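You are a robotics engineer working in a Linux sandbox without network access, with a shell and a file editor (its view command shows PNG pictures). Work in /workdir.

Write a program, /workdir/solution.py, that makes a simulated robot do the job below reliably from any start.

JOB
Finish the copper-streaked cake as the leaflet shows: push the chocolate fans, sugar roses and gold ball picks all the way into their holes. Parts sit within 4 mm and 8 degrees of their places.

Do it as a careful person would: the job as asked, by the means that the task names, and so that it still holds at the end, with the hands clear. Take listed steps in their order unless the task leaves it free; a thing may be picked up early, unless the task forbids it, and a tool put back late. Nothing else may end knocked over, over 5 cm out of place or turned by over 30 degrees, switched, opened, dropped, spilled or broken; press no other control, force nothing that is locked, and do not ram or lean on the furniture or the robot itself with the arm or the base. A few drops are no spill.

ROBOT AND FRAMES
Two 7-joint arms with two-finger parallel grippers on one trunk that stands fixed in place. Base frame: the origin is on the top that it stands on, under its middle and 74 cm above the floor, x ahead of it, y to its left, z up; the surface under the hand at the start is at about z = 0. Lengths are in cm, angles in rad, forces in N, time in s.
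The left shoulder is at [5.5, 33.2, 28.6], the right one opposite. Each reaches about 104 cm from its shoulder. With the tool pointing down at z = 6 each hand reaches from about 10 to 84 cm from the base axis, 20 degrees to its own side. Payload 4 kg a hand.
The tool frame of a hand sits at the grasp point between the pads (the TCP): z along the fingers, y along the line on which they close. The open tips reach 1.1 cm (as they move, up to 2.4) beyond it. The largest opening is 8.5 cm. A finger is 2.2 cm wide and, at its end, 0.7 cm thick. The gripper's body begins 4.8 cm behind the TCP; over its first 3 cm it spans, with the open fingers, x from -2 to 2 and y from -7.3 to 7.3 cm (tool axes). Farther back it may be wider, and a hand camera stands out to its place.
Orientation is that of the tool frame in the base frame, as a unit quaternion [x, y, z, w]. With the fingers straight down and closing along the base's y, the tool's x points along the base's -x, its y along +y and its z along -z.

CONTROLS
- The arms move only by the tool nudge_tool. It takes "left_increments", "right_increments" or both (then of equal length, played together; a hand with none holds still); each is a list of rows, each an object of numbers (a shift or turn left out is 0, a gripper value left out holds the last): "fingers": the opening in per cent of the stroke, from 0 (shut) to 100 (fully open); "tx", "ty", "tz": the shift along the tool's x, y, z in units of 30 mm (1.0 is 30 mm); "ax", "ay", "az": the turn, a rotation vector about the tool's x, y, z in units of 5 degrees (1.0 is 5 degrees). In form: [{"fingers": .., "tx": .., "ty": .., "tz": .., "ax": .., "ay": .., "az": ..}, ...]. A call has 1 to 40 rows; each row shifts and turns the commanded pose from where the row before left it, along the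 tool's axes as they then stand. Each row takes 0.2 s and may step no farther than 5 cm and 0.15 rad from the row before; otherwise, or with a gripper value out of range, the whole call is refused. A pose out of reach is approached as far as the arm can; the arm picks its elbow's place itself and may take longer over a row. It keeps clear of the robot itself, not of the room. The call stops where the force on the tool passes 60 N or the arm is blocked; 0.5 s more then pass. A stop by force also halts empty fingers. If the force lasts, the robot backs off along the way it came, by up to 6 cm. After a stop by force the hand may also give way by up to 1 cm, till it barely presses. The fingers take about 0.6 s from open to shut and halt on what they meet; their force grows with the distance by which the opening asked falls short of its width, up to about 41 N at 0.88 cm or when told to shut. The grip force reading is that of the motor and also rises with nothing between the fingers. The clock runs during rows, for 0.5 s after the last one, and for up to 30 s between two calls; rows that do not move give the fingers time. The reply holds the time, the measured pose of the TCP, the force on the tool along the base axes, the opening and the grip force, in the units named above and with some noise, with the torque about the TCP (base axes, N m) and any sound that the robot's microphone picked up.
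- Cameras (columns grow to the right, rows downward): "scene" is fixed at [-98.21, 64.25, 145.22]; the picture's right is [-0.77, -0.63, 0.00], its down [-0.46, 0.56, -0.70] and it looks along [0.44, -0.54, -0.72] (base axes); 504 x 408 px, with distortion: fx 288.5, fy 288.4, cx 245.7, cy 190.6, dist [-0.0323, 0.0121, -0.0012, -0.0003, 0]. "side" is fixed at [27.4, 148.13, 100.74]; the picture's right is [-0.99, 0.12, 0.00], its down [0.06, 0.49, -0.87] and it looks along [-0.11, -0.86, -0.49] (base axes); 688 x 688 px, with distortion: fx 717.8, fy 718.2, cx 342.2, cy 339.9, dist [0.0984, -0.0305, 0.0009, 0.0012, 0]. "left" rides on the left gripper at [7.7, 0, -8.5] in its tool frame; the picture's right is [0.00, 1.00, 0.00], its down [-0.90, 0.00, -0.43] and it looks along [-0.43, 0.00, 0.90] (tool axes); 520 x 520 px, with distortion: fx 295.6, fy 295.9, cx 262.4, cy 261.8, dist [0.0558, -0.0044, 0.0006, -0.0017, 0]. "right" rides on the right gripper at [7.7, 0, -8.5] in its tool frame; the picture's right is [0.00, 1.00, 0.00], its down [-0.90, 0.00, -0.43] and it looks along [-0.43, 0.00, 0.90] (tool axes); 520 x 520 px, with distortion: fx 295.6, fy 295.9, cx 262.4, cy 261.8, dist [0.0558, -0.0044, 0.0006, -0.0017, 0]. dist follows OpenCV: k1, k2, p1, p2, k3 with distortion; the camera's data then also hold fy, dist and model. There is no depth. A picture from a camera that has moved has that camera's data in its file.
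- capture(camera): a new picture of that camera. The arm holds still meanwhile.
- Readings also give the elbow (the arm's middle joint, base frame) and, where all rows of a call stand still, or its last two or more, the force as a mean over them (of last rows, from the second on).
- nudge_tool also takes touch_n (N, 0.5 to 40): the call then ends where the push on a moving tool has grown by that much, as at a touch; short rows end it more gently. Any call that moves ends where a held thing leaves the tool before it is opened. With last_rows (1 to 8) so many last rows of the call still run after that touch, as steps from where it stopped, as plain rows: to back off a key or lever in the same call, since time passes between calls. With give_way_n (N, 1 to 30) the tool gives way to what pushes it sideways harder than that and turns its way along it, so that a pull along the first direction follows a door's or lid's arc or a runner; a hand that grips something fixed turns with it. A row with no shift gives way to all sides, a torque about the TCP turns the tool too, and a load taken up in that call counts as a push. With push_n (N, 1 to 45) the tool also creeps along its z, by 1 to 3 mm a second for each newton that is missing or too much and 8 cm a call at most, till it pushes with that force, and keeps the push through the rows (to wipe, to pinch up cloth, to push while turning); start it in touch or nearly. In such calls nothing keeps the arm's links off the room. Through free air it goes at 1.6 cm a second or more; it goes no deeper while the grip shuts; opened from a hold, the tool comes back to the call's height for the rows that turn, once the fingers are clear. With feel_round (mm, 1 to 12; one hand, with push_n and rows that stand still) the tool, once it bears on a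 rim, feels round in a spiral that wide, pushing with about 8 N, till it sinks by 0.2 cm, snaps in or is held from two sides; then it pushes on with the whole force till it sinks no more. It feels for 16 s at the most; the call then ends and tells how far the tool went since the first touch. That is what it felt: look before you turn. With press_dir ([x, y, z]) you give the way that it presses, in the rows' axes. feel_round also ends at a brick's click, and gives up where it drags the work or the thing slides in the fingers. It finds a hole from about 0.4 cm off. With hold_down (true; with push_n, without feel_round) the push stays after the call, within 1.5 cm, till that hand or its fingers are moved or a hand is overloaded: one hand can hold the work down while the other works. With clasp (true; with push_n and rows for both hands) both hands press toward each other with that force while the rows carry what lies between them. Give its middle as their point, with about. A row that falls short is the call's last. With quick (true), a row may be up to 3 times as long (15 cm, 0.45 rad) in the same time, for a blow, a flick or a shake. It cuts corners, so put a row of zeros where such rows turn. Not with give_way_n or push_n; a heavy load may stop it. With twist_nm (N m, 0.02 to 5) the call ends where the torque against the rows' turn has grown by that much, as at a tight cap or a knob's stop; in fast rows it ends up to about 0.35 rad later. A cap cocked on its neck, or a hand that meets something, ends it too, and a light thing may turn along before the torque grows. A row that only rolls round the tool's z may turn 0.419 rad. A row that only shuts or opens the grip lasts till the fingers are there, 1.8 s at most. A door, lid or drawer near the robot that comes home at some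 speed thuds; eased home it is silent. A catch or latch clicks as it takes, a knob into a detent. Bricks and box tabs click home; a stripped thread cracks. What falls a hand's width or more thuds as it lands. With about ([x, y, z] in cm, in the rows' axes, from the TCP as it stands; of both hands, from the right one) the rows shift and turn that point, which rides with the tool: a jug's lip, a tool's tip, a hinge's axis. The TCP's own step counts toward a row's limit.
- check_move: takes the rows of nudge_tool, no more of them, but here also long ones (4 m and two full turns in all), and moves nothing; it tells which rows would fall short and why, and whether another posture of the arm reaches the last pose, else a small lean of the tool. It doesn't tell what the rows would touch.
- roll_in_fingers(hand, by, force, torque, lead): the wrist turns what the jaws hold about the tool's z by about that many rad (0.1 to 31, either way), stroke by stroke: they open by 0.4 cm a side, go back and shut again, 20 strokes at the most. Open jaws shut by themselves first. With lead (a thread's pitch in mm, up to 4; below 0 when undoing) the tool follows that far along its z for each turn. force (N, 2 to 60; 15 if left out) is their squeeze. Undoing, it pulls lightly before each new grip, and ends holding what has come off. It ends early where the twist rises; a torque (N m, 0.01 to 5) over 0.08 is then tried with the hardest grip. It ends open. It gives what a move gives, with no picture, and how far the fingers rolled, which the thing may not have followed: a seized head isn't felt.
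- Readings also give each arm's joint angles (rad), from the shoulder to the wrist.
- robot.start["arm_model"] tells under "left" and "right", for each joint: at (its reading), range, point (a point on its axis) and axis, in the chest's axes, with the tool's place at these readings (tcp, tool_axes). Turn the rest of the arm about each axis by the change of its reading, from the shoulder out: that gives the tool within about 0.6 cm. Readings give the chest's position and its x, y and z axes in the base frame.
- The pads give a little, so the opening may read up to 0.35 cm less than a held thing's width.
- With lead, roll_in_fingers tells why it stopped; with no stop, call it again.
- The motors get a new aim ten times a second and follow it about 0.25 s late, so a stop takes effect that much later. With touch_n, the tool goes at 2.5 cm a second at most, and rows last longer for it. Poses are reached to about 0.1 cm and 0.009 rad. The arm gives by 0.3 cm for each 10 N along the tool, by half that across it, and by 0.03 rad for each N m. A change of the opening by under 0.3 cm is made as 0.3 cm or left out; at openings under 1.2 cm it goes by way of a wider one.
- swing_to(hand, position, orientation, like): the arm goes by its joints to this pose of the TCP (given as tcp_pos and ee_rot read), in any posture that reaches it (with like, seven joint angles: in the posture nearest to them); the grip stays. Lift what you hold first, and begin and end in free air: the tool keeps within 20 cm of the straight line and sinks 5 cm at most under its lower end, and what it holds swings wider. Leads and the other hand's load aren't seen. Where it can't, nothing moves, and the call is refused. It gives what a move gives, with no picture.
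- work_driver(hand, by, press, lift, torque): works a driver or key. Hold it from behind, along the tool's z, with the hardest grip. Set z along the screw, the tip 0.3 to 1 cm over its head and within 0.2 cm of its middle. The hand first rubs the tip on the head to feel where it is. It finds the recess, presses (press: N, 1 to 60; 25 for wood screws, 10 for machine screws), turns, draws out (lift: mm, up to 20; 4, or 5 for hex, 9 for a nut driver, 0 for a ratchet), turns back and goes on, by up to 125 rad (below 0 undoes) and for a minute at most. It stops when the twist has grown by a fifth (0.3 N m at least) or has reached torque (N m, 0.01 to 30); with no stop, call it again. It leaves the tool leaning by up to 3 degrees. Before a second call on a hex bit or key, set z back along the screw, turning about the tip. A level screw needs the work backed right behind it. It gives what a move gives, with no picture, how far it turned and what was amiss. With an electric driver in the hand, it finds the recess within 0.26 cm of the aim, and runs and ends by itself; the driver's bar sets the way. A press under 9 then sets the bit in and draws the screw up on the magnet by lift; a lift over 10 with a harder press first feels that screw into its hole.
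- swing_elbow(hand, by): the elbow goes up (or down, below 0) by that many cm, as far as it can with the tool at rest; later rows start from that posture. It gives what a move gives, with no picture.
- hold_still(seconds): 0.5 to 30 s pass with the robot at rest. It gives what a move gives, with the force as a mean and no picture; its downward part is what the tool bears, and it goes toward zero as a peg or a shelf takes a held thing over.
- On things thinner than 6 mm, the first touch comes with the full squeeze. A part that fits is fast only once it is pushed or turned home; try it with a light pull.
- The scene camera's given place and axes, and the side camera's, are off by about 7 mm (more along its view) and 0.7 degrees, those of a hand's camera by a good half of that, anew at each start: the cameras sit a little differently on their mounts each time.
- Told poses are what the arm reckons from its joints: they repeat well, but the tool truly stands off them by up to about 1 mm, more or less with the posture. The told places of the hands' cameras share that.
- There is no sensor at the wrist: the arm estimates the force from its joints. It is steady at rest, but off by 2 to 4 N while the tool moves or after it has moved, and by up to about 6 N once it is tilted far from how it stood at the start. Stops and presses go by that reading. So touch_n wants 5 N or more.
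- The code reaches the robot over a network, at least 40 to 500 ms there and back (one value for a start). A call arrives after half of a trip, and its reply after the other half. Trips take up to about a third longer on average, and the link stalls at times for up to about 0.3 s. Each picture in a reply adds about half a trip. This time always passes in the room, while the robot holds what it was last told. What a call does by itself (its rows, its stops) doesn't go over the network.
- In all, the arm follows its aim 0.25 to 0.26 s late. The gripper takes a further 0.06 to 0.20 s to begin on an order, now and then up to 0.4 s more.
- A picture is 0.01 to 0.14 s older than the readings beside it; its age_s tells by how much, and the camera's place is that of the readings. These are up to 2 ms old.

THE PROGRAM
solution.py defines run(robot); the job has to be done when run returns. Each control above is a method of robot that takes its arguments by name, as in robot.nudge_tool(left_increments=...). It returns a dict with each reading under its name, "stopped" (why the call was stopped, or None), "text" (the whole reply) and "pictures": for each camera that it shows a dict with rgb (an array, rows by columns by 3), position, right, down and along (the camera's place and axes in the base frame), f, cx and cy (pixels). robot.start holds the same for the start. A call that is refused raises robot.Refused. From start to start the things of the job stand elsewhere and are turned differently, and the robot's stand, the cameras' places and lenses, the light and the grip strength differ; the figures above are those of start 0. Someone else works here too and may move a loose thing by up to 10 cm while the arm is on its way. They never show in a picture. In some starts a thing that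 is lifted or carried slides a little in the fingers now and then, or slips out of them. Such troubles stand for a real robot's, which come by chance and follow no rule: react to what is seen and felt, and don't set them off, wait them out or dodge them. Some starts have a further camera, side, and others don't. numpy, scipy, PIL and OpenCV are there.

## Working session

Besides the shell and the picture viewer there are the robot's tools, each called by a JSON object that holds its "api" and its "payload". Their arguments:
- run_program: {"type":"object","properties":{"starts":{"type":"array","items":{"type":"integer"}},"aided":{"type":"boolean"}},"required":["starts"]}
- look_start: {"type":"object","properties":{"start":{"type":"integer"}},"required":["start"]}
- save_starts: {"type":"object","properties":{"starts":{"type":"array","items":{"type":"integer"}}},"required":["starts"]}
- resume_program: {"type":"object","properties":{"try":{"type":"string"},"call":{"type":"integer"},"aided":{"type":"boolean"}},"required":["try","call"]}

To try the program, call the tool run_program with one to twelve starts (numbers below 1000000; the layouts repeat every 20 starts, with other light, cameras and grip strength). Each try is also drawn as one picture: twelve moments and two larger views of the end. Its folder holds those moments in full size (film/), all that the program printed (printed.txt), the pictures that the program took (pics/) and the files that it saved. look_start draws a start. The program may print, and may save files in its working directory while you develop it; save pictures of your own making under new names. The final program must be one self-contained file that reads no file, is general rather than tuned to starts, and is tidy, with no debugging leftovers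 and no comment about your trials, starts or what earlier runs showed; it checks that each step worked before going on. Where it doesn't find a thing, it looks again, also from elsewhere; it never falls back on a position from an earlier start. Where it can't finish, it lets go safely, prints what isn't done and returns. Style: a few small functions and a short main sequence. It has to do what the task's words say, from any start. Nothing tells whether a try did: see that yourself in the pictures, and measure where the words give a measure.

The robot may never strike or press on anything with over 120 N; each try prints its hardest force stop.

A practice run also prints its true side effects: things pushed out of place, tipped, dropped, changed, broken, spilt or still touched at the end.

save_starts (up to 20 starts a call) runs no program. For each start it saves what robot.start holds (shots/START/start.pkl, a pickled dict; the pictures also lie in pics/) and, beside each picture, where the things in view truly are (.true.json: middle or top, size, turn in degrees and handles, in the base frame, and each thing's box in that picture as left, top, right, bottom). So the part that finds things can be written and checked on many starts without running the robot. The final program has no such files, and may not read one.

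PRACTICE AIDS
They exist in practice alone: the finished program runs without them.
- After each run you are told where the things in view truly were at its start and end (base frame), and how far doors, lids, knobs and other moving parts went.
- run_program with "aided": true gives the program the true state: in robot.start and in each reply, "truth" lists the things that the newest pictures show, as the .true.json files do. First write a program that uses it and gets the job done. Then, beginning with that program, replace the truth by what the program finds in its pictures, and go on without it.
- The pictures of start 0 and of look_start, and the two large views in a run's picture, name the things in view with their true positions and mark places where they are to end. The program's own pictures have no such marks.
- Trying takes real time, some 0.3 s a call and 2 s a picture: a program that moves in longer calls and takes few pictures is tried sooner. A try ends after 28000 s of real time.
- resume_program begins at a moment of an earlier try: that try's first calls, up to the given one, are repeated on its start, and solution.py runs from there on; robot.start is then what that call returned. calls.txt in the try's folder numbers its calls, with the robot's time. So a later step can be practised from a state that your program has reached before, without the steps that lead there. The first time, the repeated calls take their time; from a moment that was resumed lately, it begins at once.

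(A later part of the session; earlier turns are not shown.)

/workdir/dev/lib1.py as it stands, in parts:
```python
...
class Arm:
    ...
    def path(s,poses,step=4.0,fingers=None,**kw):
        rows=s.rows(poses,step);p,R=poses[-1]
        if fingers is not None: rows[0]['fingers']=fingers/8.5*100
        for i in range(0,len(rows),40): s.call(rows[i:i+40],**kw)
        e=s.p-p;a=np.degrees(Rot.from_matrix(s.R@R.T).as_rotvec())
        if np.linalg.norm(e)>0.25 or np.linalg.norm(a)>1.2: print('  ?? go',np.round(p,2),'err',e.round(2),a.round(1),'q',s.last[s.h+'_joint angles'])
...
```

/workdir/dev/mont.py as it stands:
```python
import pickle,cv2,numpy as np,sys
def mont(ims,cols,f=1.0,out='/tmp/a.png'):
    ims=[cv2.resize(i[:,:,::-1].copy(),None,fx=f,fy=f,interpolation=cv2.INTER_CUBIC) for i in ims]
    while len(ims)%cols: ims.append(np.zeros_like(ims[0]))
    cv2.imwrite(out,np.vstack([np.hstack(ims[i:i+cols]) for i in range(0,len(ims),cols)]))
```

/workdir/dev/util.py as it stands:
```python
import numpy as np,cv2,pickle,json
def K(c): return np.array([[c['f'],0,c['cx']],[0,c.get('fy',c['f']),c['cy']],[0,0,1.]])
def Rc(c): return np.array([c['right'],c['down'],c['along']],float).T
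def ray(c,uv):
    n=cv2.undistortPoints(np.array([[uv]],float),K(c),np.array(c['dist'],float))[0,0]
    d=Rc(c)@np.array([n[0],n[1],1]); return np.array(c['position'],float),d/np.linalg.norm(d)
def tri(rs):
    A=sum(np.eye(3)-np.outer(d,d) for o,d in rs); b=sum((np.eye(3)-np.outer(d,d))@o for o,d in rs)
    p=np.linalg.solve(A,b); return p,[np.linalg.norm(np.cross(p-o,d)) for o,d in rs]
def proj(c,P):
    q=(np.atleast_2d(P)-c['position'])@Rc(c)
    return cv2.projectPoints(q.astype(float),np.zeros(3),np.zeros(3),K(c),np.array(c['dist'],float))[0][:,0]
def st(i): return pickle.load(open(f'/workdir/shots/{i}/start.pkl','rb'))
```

```bash
cd /workdir; head -42 runs/010_start8/printed.txt | cut -c1-200; python - <<'E'
import pickle,sys
sys.path.insert(0,'dev')
from mont import mont
L=pickle.load(open('runs/010_start8/right_log.pkl','rb'))
mont([L[1][1]['rgb'],L[3][1]['rgb']],2,1.2,'/tmp/a.png')
mont([c['rgb'][130:250,200:320] for n,c,r in L[1:]],4,3,'/tmp/b.png')
E
```

```text
[ 38.02 -12.     6.54] [-0.689, 1.227, -0.579, 2.176, -1.105, 0.654, 3.058]
cal [-0.1  -0.04  0.  ][0.05 0.02 0.03]
cal [-0.02 -0.02  0.05][ 0.06 -0.02  0.08]
0 fan [0.02 0.04 0.05][-0.1   0.03  0.04]
   [ 0.08 -0.07 -0.07] (0.4, 18.0)
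   st [ 0.09 -0.02 -0.06] [-0.1  0.1  3.6] 0
   st [-0.04  0.03 -0.06] [-0.   0.   3.7] 0
   hov [0.   0.   0.11][-0.01 -0.01  0.09]
      0.5 [ 0.05 -0.01 -0.02] [ 0.05 -0.01 -0.02] [0.8, 1.1, 1.2] [0.8, 1.3, 1.4] [-0.   0.   3.7] 0 10.4
      0.5 [-0.05 -0.05 -0.06] [-0.01 -0.03 -0.06] [0.6, 2.2, 1.2] [0.4, 2.6, 0.9] [-0.1  0.1  3.6] 0 10.4
      -0.5 [ 0.   -0.02  0.08] [-0.01  0.    0.07] [0.7, 1.3, 1.2] [0.8, 1.5, 1.0] [ 0.  -0.   3.7] 0 10.4
      -1.2 [ 0.02  0.01 -0.01] [0.02 0.01 0.01] [0.4, 0.4, 0.8] [0.5, 0.3, 0.8] [-0.   0.   3.7] 0 10.4
      -2.6 [ 0.03  0.01 -0.02] [ 0.04  0.01 -0.01] [0.3, 1.0, 0.6] [0.2, 1.0, 0.8] [-0.   0.   3.7] 0 10.4
   end [0.  0.  1.3] 1 0.3
  ?? go [16.22 65.1  16.2 ] err [-0.21 -0.12  0.28] [0.1 0.2 0.1] q [-2.119, 0.552, -1.201, 2.051, 0.635, 0.977, 0.581]
1 L [0.01 0.03 0.1 ][ 0.    0.08 -0.03]
   [-0.05 -0.03  0.01] (3.09, 6.0)
   st [ 0.03  0.13 -0.09] [0.1 0.  2.9] 1
   st [-0.05 -0.1   0.  ] [0.1 0.  2.9] 1
   hov [-0.08  0.13  0.01][-0.05  0.1   0.03]
      0.5 [ 0.03 -0.08 -0.03] [ 0.01 -0.07 -0.04] [0.9, 0.6, 1.3] [1.3, 0.3, 1.1] [0.1 0.  3. ] 1 10.4
      0.5 [ 0.03  0.01 -0.04] [ 0.03  0.01 -0.04] [-0.1, -0.2, 1.0] [0.1, -0.2, 1.0] [ 0.1 -0.   3. ] 1 10.4
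      -0.5 [-0.03  0.02  0.03] [-0.04  0.02  0.04] [-0.5, 1.6, -0.1] [-0.3, 1.7, -0.1] [ 0.1 -0.   2.9] 1 10.4
      -1.2 [0.03 0.03 0.03] [0.02 0.04 0.01] [0.0, 0.8, 0.2] [0.4, 0.9, 0.2] [0.1 0.  2.9] 1 10.4
      -2.6 [-0.03  0.01 -0.03] [-0.01  0.   -0.02] [0.7, 0.2, 1.3] [0.4, 0.2, 1.1] [-0. -0.  3.] 2 10.4
   end [0.1 0.  0.3] 2 0.1
2 R [ 0.08 -0.01 -0.02][-0.03  0.01  0.  ]
   [-0.05 -0.04 -0.02] (3.28, 8.6)
   st [ 0.02 -0.17 -0.11] [0.1 0.  3.1] 2
   st [-0.06 -0.01 -0.01] [0.1 0.1 3.1] 2
   hov [-0.07  0.01  0.07][-0.05 -0.02  0.12]
      0.5 [ 0.07 -0.01 -0.02] [ 0.06  0.   -0.02] [0.3, 0.2, 0.8] [0.4, 0.1, 0.8] [0.1 0.1 3.1] 2 10.4
      0.5 [-0.02  0.05 -0.01] [-0.02  0.04 -0.01] [0.4, -0.2, 0.8] [0.2, -0.3, 0.8] [0.  0.1 3.1] 2 10.4
      -0.5 [-0.03  0.01  0.01] [0.   0.01 0.01] [-0.7, 0.6, 0.6] [-0.3, 0.6, 0.4] [-0.   0.   3.1] 2 10.3
      -1.2 [ 0.01  0.03 -0.06] [ 0.01  0.02 -0.06] [0.7, 0.2, 0.2] [0.6, 0.1, 0.2] [0.  0.1 3. ] 2 10.4
      -2.6 [ 0.02 -0.03  0.06] [ 0.02 -0.03  0.05] [0.5, 1.3, 2.4] [0.6, 1.0, 1.9] [0.1 0.  3.1] 2 10.4
   end [ 0.1  0.  -0.1] 2 -2.4
3 S [ 0.06 -0.11 -0.02][-0.02  0.05  0.03]
   [ 0.01  0.01 -0.01] (1.91, 6.3)
   st [-0.2   0.06  0.11] [ 0.  -0.1  3.3] 2
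   st [-0.02 -0.02  0.02] [-0.1  0.   3.2] 2
   hov [-0.09 -0.07  0.11][-0.05 -0.08  0.12]
```

View /tmp/a.png

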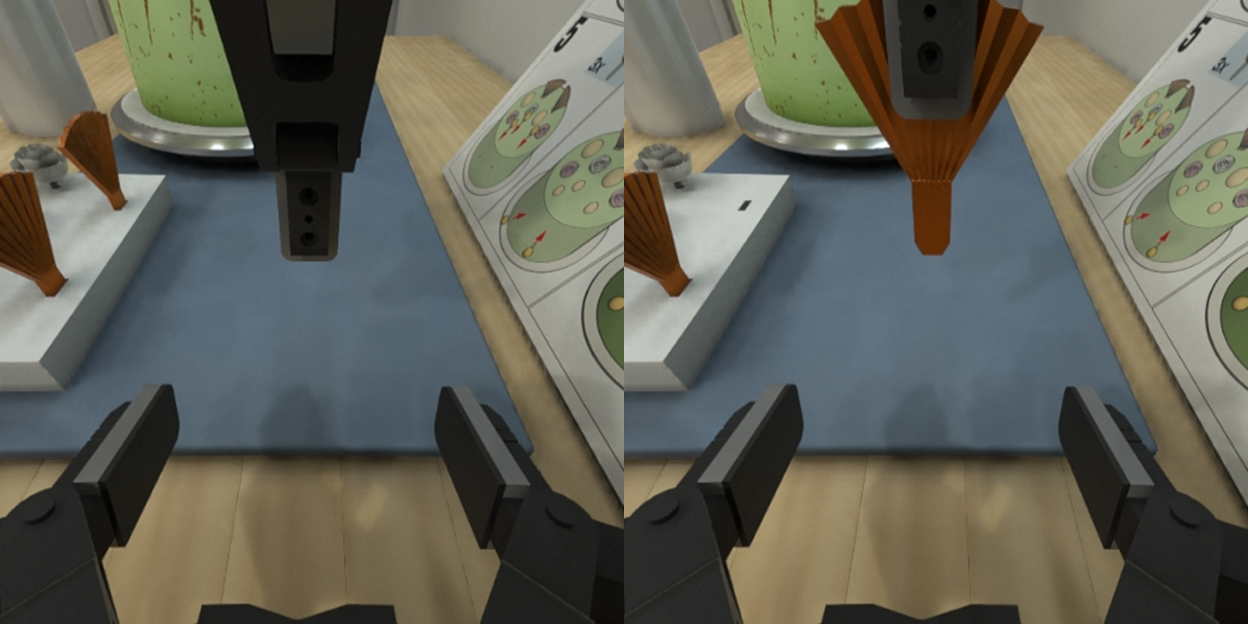

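View /tmp/b.png

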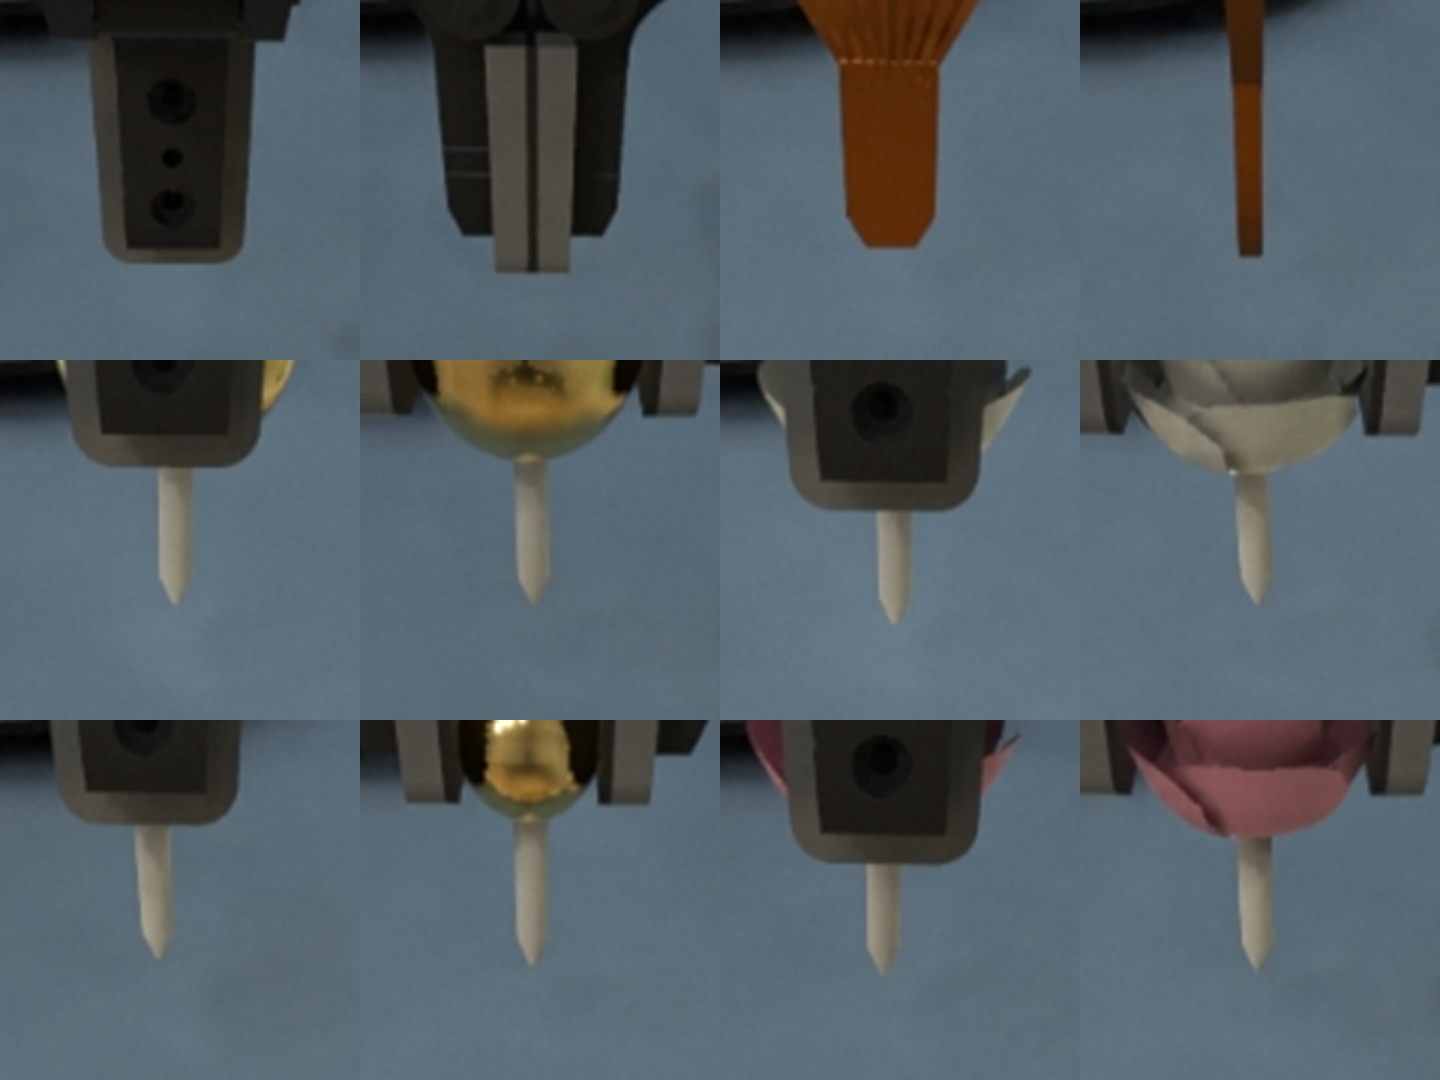

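```bash
cd /workdir; python - <<'E'
import pickle,sys
sys.path.insert(0,'dev')
from mont import mont
L=pickle.load(open('runs/010_start8/left_log.pkl','rb'))
print([n for n,c,r in L])
mont([c['rgb'] for n,c,r in L if n in('survey','over')][:8],4,0.8,'/tmp/a.png')
mont([c['rgb'][170:390,170:350] for n,c,r in L if n in('pre','station','hover','in-0.5','in-2.6','out')][:24],6,1.35,'/tmp/b.png')
E
```

```text
['survey', 'survey', 'survey', 'over', 'pre', 'station', 'hover', 'in-0.5', 'in-2.6', 'out', 'over', 'pre', 'station', 'hover', 'in-0.5', 'in-2.6', 'out', 'over', 'pre', 'station', 'hover', 'in-0.5', 'in-2.6', 'out', 'over', 'pre', 'station', 'hover', 'in-0.5', 'in-2.6', 'out', 'over', 'pre', 'station', 'hover', 'in-0.6']
```

View /tmp/a.png

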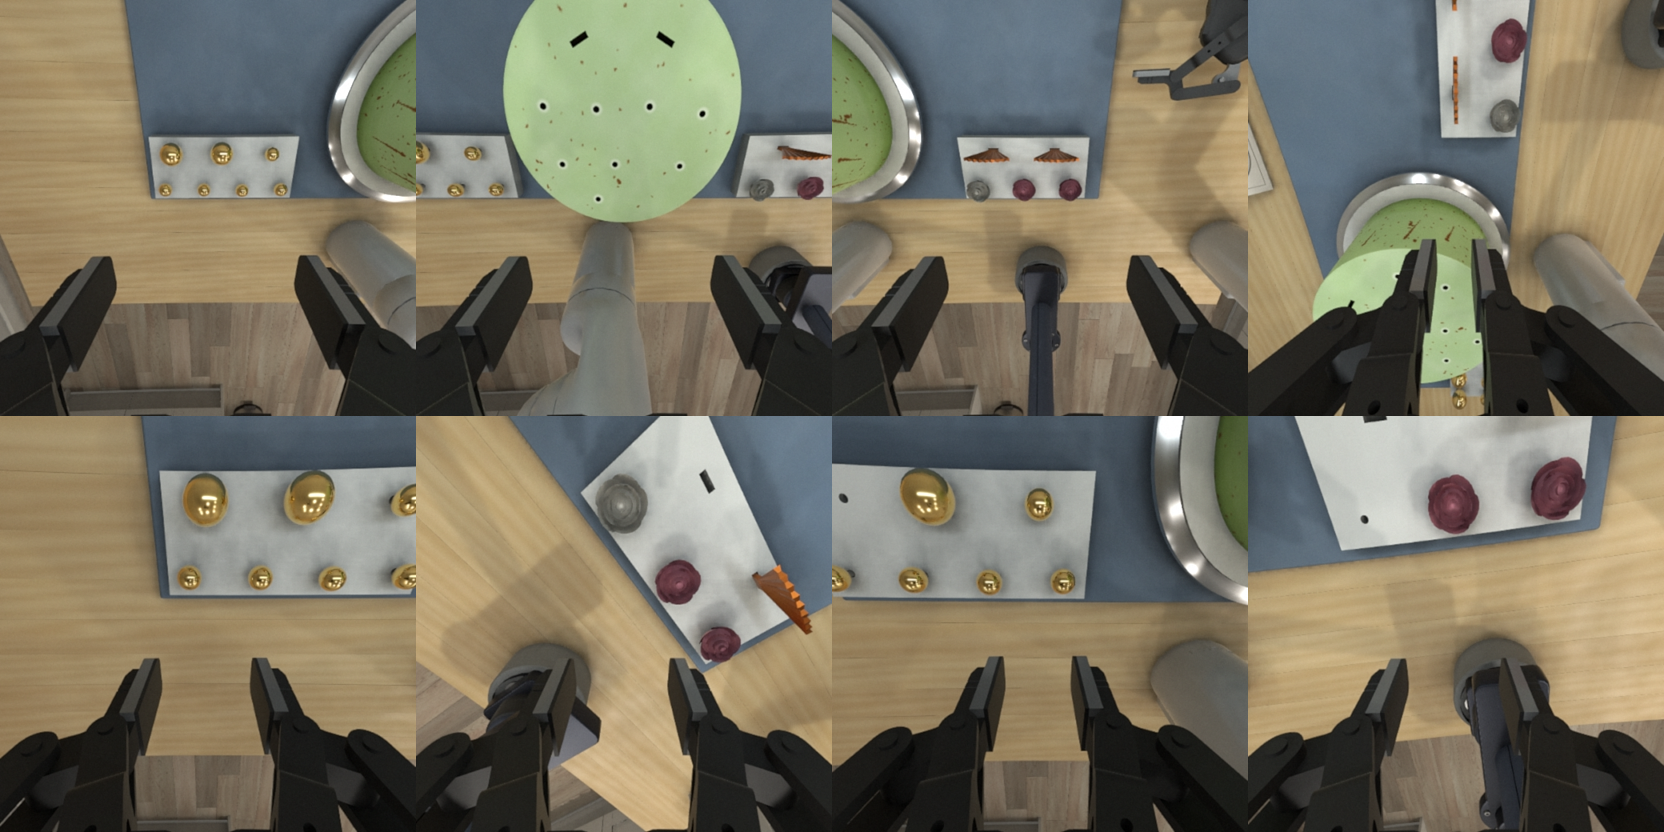

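View /tmp/b.png

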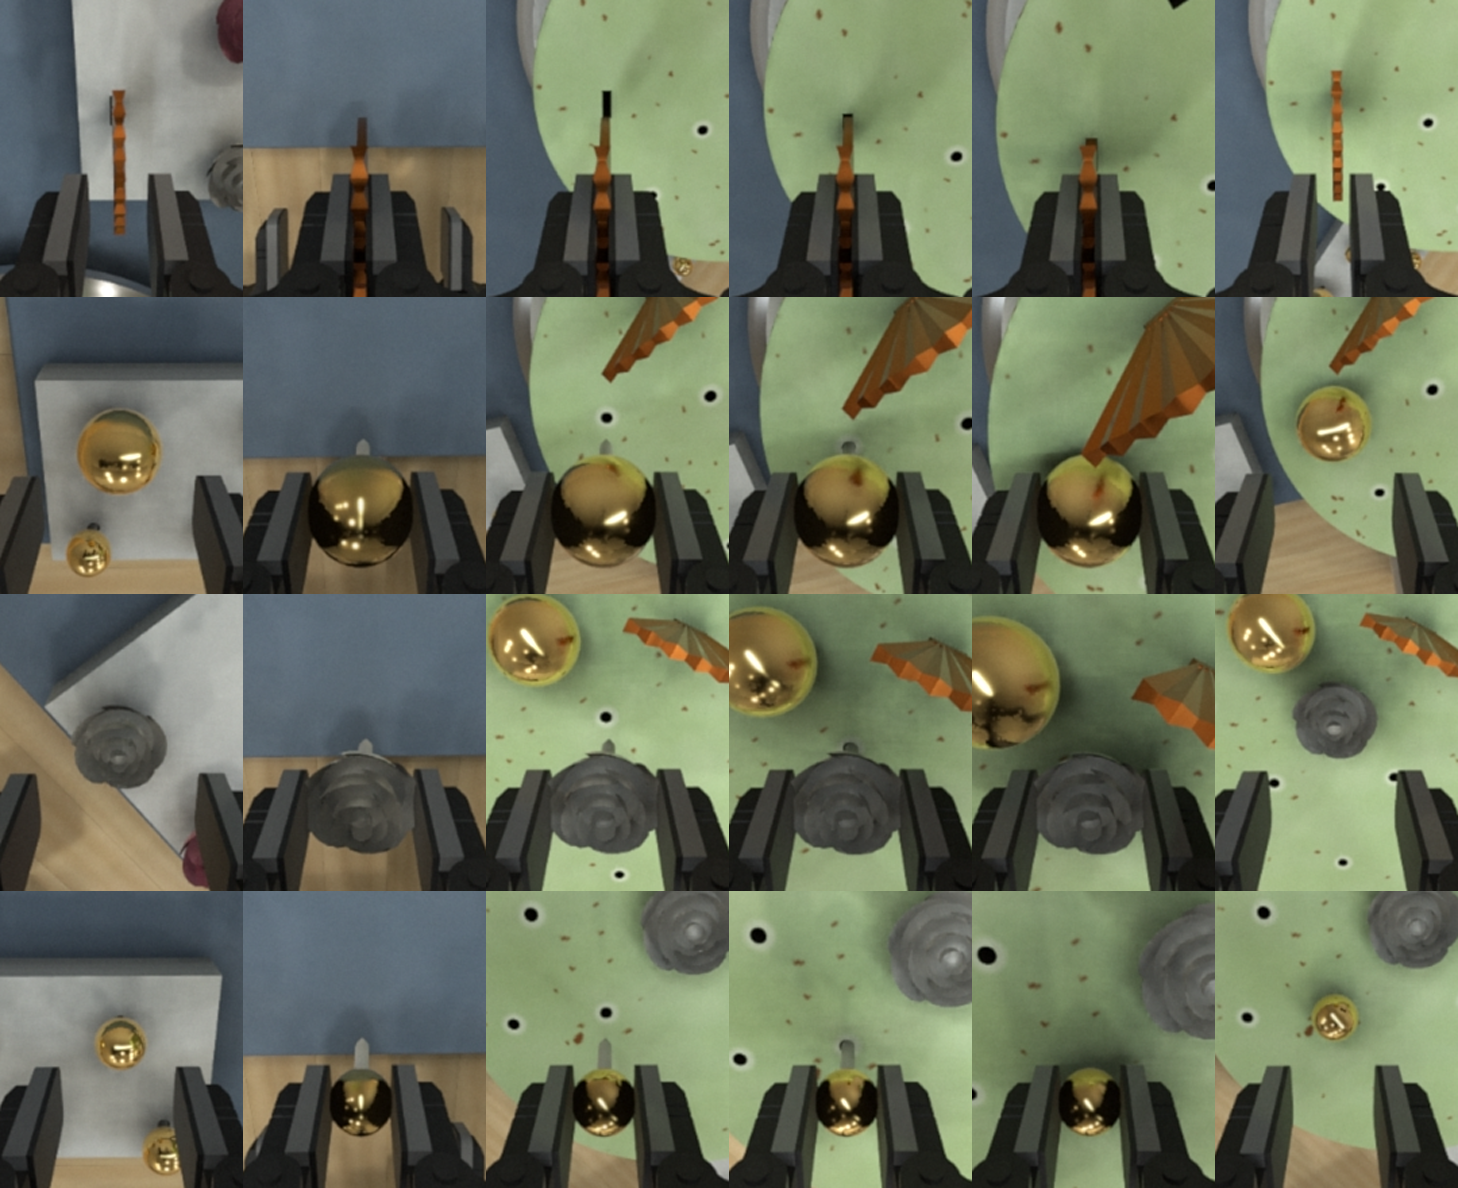

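```bash
cd /workdir; python - <<'E'
import sys;sys.path.insert(0,'dev')
from util import *
from mont import mont
np.set_printoptions(precision=2,suppress=True,linewidth=200)
def col(c,P,r=3):
    u,v=proj(c,np.array(P,float))[0].round().astype(int)
    if not(r<=u<520-r and r<=v<520-r): return np.full(3,np.nan)
    x=np.median(c['rgb'][v-r:v+r+1,u-r:u+r+1].reshape(-1,3),0);return np.array([x[1],x[0]/x[1],x[2]/x[1]])
for i in range(20):
    s=st(i);c=s['pictures']['left'];d=s['pictures']['right']
    print(i,'L rack',col(c,(21.2,57,3.4),2),'board',col(c,(36,58,1)),'wood',col(c,(8,58,0)),'| R rack',col(d,(21.3,2.5,3.4),2),'board',col(d,(34,3,1)),'cake',col(d,(31,23,16.5)))
mont([st(i)['pictures']['right']['rgb'] for i in range(20)],5,0.55)
E
```

```text
0 L rack [187.     1.02   0.96] board [120.     0.88   1.12] wood [183.     1.17   0.76] | R rack [183.     1.01   0.98] board [110.     0.87   1.15] cake [nan nan nan]
1 L rack [160.     0.96   0.95] board [99.    0.83  1.1 ] wood [154.     1.1    0.75] | R rack [158.     0.96   0.97] board [95.    0.84  1.15] cake [nan nan nan]
2 L rack [162.     1.02   0.96] board [102.     0.89   1.14] wood [155.     1.16   0.77] | R rack [156.     1.12   0.92] board [100.     0.97   1.08] cake [nan nan nan]
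3 L rack [152.     0.99   1.03] board [92.    0.86  1.2 ] wood [148.     1.13   0.81] | R rack [161.     1.     0.98] board [96.    0.85  1.15] cake [nan nan nan]
4 L rack [134.     0.99   0.94] board [84.    0.86  1.11] wood [134.     1.13   0.74] | R rack [187.     0.97   0.99] board [113.     0.84   1.14] cake [222.     0.87   0.75]
5 L rack [139.     0.98   0.96] board [84.    0.85  1.14] wood [138.     1.11   0.76] | R rack [150.     1.03   0.95] board [92.    0.89  1.1 ] cake [nan nan nan]
6 L rack [184.     1.05   0.89] board [117.     0.93   1.03] wood [175.     1.22   0.7 ] | R rack [185.     1.01   0.94] board [114.     0.87   1.07] cake [nan nan nan]
7 L rack [152.     1.07   0.89] board [100.     0.93   1.03] wood [147.     1.22   0.71] | R rack [194.     1.02   0.92] board [115.     0.9    1.06] cake [nan nan nan]
8 L rack [142.     0.97   0.96] board [90.    0.84  1.11] wood [142.     1.14   0.74] | R rack [164.     0.97   0.97] board [94.    0.83  1.11] cake [nan nan nan]
9 L rack [155.     0.95   1.01] board [95.    0.83  1.18] wood [143.     1.1    0.81] | R rack [162.     1.02   0.98] board [94.    0.86  1.14] cake [200.     0.91   0.75]
10 L rack [164.     0.99   0.96] board [100.     0.86   1.1 ] wood [163.     1.13   0.75] | R rack [238.     1.01   0.95] board [148.     0.89   1.08] cake [nan nan nan]
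11 L rack [201.     1.     0.99] board [124.     0.88   1.15] wood [189.     1.14   0.78] | R rack [202.     0.99   1.01] board [121.     0.84   1.17] cake [nan nan nan]
12 L rack [139.     1.04   0.96] board [86.    0.91  1.12] wood [132.     1.22   0.75] | R rack [136.   1.   1.] board [88.    0.85  1.16] cake [nan nan nan]
13 L rack [172.     1.     0.91] board [112.     0.87   1.05] wood [171.     1.15   0.71] | R rack [193.    1.    0.9] board [116.     0.88   1.05] cake [nan nan nan]
14 L rack [127.     1.06   0.91] board [78.    0.91  1.06] wood [125.     1.21   0.7 ] | R rack [135.     1.04   0.92] board [77.    0.9   1.08] cake [nan nan nan]
15 L rack [136.     0.94   0.96] board [85.    0.81  1.12] wood [130.     1.08   0.75] | R rack [133.     0.92   1.02] board [78.    0.78  1.18] cake [151.     0.82   0.78]
16 L rack [208.     1.     0.97] board [142.     0.87   1.11] wood [215.     1.15   0.77] | R rack [193.     1.03   0.97] board [118.     0.88   1.12] cake [nan nan nan]
17 L rack [130.     0.96   0.95] board [84.    0.83  1.13] wood [127.     1.12   0.75] | R rack [164.     0.99   0.96] board [97.    0.87  1.11] cake [nan nan nan]
18 L rack [157.     0.99   0.96] board [96.    0.86  1.12] wood [153.     1.14   0.76] | R rack [169.     1.01   0.97] board [106.     0.87   1.12] cake [nan nan nan]
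19 L rack [134.     0.97   0.96] board [87.    0.84  1.1 ] wood [134.     1.12   0.75] | R rack [149.     0.98   0.96] board [88.    0.84  1.1 ] cake [170.     0.88   0.72]
```

View /tmp/a.png

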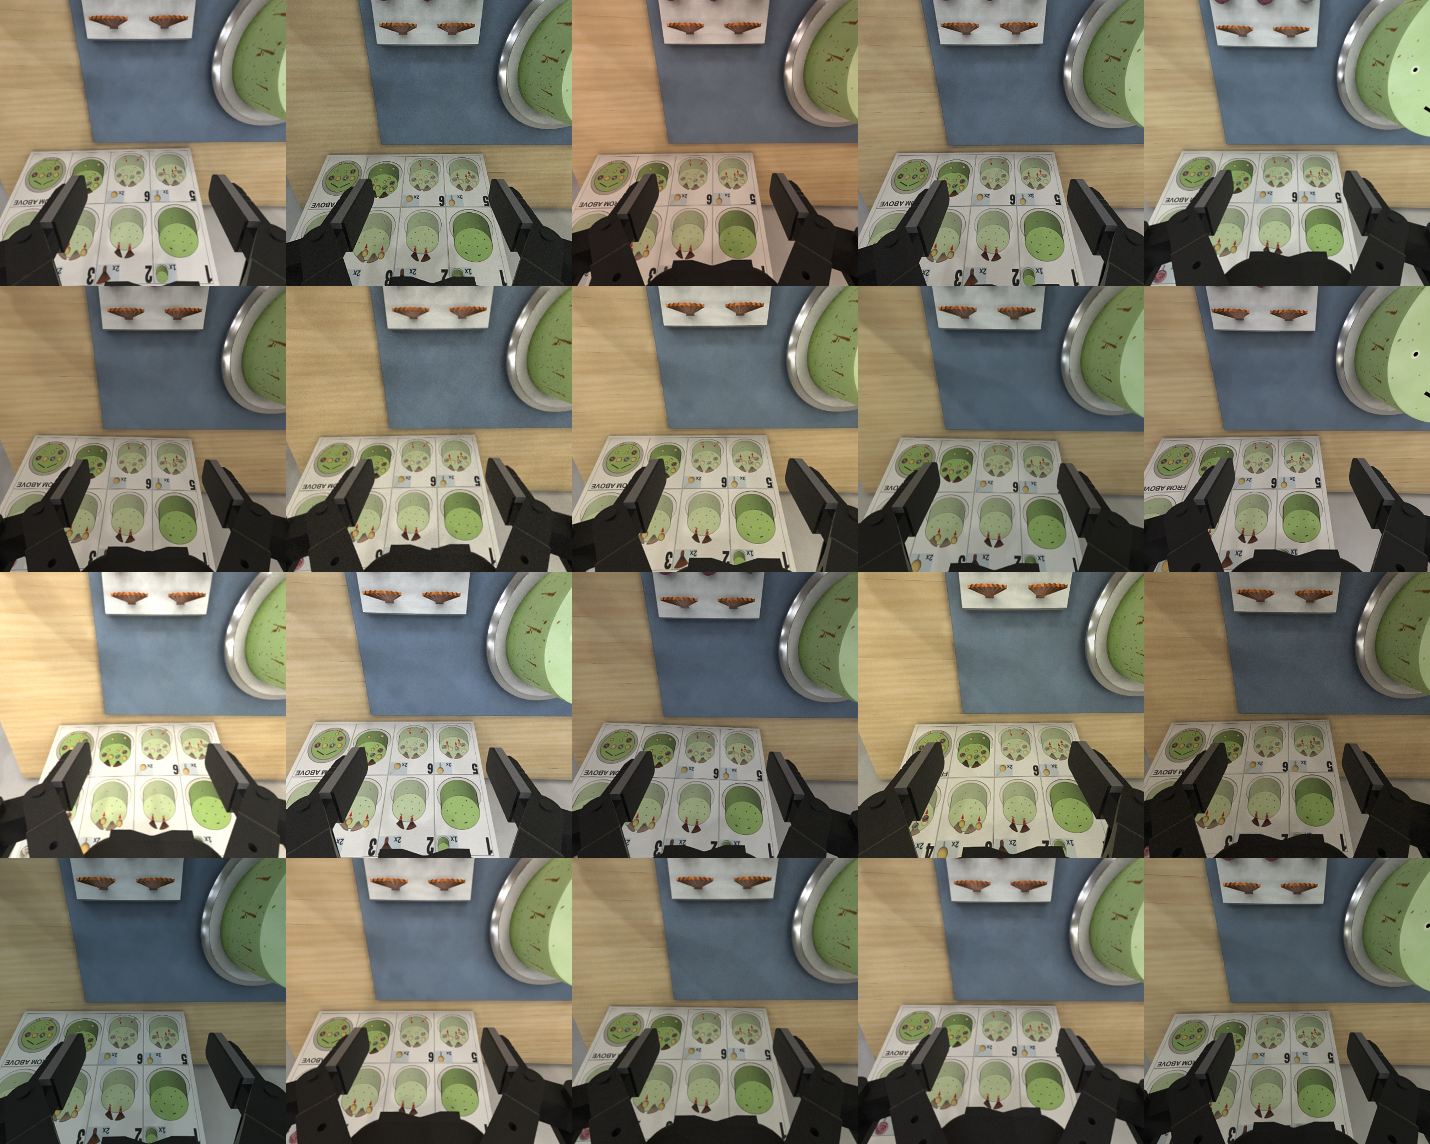

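```bash
cd /workdir; ls pics start0/pics; sed -n '/^def run/,$p' runs/005_start0/solution.py | head -24; python - <<'E'
import sys;sys.path.insert(0,'dev')
from util import *
L=pickle.load(open('runs/004_start0/left_log.pkl','rb'))+pickle.load(open('runs/004_start0/right_log.pkl','rb'))
print([n for n,c,r in L])
E
```

```text
pics:

start0/pics:
000_left.json
000_left.png
000_right.json
000_right.png
000_scene.json
000_scene.png
000_side.json
000_side.png
def run(robot):
    R=Arm(robot,'right');L=Arm(robot,'left')
    C=[29.2,30,16.5]
    R.go([30,-25,28],ori(0,0))
    L.go([24,58,30],ori(-90,0))
    L.go([28,50,29],ori(-150,0))
    for i,(y,p,r,d) in enumerate([(-180,0,0,20),(-90,0,0,20),(-90,25,0,20),(-180,0,25,20),(-180,30,0,20),(-180,0,-25,20),(-270,25,0,20),(-270,0,0,20),(-180,-10,0,20),(-180,0,0,15)]):
        L.go(*L.view(C,y,p,r,d)); L.snap('cal')
    L.go([27,33,22],ori(-180,0)); L.snap('cal')
    for k in range(3):
        L.call([{},{}]);print('still',L.p)
    for k in range(3):
        L.go([27,33,22],ori(-180,0))
    L.go([27,33,28],ori(-180,0))
    L.go([27,5,28],ori(-180,0))
    L.go(*L.view([21,2.5,5],-180,0,0,22)); L.snap('fans')
    L.go(*L.view([24,7,5],-180,45,0,20)); L.snap('fans')
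    L.go([29,5,16],ori(-180,0))
    L.go([24,0,14],ori(-90,0)); L.snap('fans')
    L.go([30,-2,20],ori(-180,0))
    # gripper seen by the right camera
    R.go([30,-30,25],ori(-30,0))
    L.go([34,8,20],ori(-270,0))
    for w in (8.5,4.0,2.6,0):
['cal', 'cal', 'cal', 'cal', 'cal', 'cal', 'cal', 'cal', 'cal', 'cal', 'cal', 'balls', 'balls', 'cal', 'cal', 'cal', 'cal', 'cal', 'cal', 'cal', 'cal', 'cal', 'cal', 'cal', 'fans', 'fans', 'fans', 'side']
```

View /workdir/start0/pics/000_side.png

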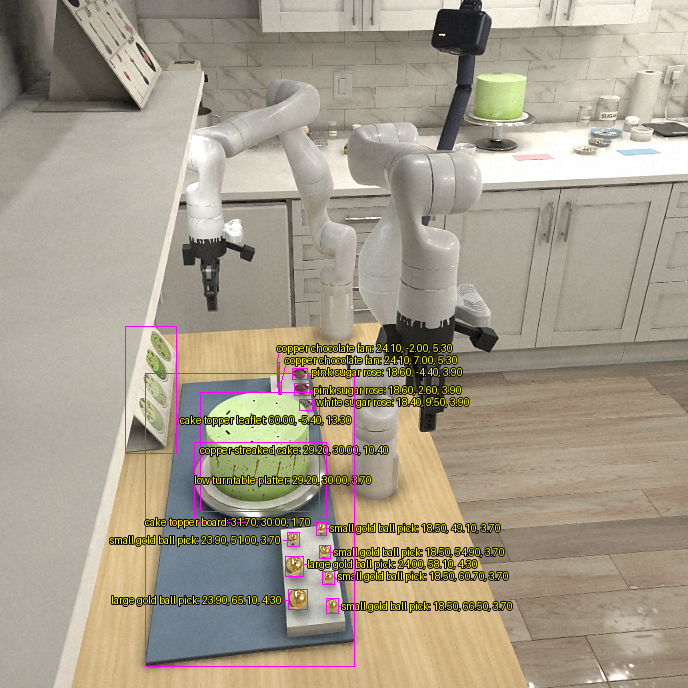

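```bash
cd /workdir; mkdir -p src; python - <<'E'
import sys;sys.path.insert(0,'dev')
from util import *
print({(st(i)['pictures'][h].get('model'),st(i)['pictures'][h]['rgb'].shape,len(st(i)['pictures'][h].get('dist',[]))) for i in range(20) for h in('left','right')})
print([round(st(i)['pictures']['left']['f']) for i in range(20)])
print([np.round(st(i)['pictures']['left']['dist'][:2],2).tolist() for i in range(20)])
s=st(0);print({k:v for k,v in s['pictures']['left'].items() if k!='rgb'});print(s['arm_model']['left'])
E
python dev/cal.py runs/005_start0/left_log.pkl | tail -12
```

```text
{('radial', (520, 520, 3), 5)}
[296, 296, 296, 296, 296, 296, 296, 296, 296, 296, 296, 296, 296, 296, 296, 296, 296, 296, 296, 296]
[[0.06, -0.0], [0.06, -0.0], [0.06, -0.0], [0.06, -0.0], [0.06, -0.0], [0.06, -0.0], [0.06, -0.0], [0.06, -0.0], [0.06, -0.0], [0.06, -0.0], [0.06, -0.0], [0.06, -0.0], [0.06, -0.0], [0.06, -0.0], [0.06, -0.0], [0.06, -0.0], [0.06, -0.0], [0.06, -0.0], [0.06, -0.0], [0.06, -0.0]]
{'position': array([-1.41, 67.64, 52.86]), 'right': array([ 9.e-04,  1.e+00, -1.e-03]), 'down': array([ 9.029e-01, -3.000e-04,  4.299e-01]), 'along': array([ 0.4299, -0.0013, -0.9029]), 'f': 295.6, 'cx': 262.4, 'cy': 261.8, 'fy': 295.9, 'dist': array([ 0.0558, -0.0044,  0.0006, -0.0017,  0.    ]), 'model': 'radial', 'age_s': 0.032}
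{'at': [-1.22976, 0.08011, 0.38345, 1.34129, -0.03072, 1.72648, -1.53502], 'range': [[-3.05433, 3.05433], [-2.19911, 2.19911], [-3.05433, 3.05433], [0.03491, 2.53073], [-3.05433, 3.05433], [-2.04204, 2.04204], [-3.05433, 3.05433]], 'point': [[6.0, 33.0, -12.83], [5.49, 33.18, 0.0], [5.46, 34.98, 20.97], [6.66, 36.59, 41.93], [6.54, 57.2, 45.13], [6.18, 67.66, 46.76], [6.2, 67.65, 30.02]], 'axis': [[0.0, 0.0, -1.0], [-0.9424, 0.3345, 0.0], [0.0268, 0.0754, 0.9968], [-0.9987, -0.0412, 0.0299], [-0.0361, 0.9873, 0.1545], [-0.9993, -0.0365, -0.0005], [0.0005, -0.0004, -1.0]], 'slides': [False, False, False, False, False, False, False], 'tcp': [6.21, 67.64, 15.81], 'tool_axes': [[-1.0, -0.0008, -0.0005], [-0.0008, 1.0, -0.0004], [0.0005, -0.0004, -1.0]]}
9 8 [0.231 0.057] [0.041 0.068]
10 9 [ 0.034 -0.086] [0.151 0.123]
[[21.838 32.557]
 [25.244 24.576]
 [25.438 30.765]
 [25.433 35.757]
 [29.84  23.086]
 [30.433 27.679]
 [30.227 32.268]
 [30.424 36.76 ]
 [35.028 26.685]
 [35.019 33.266]]
```

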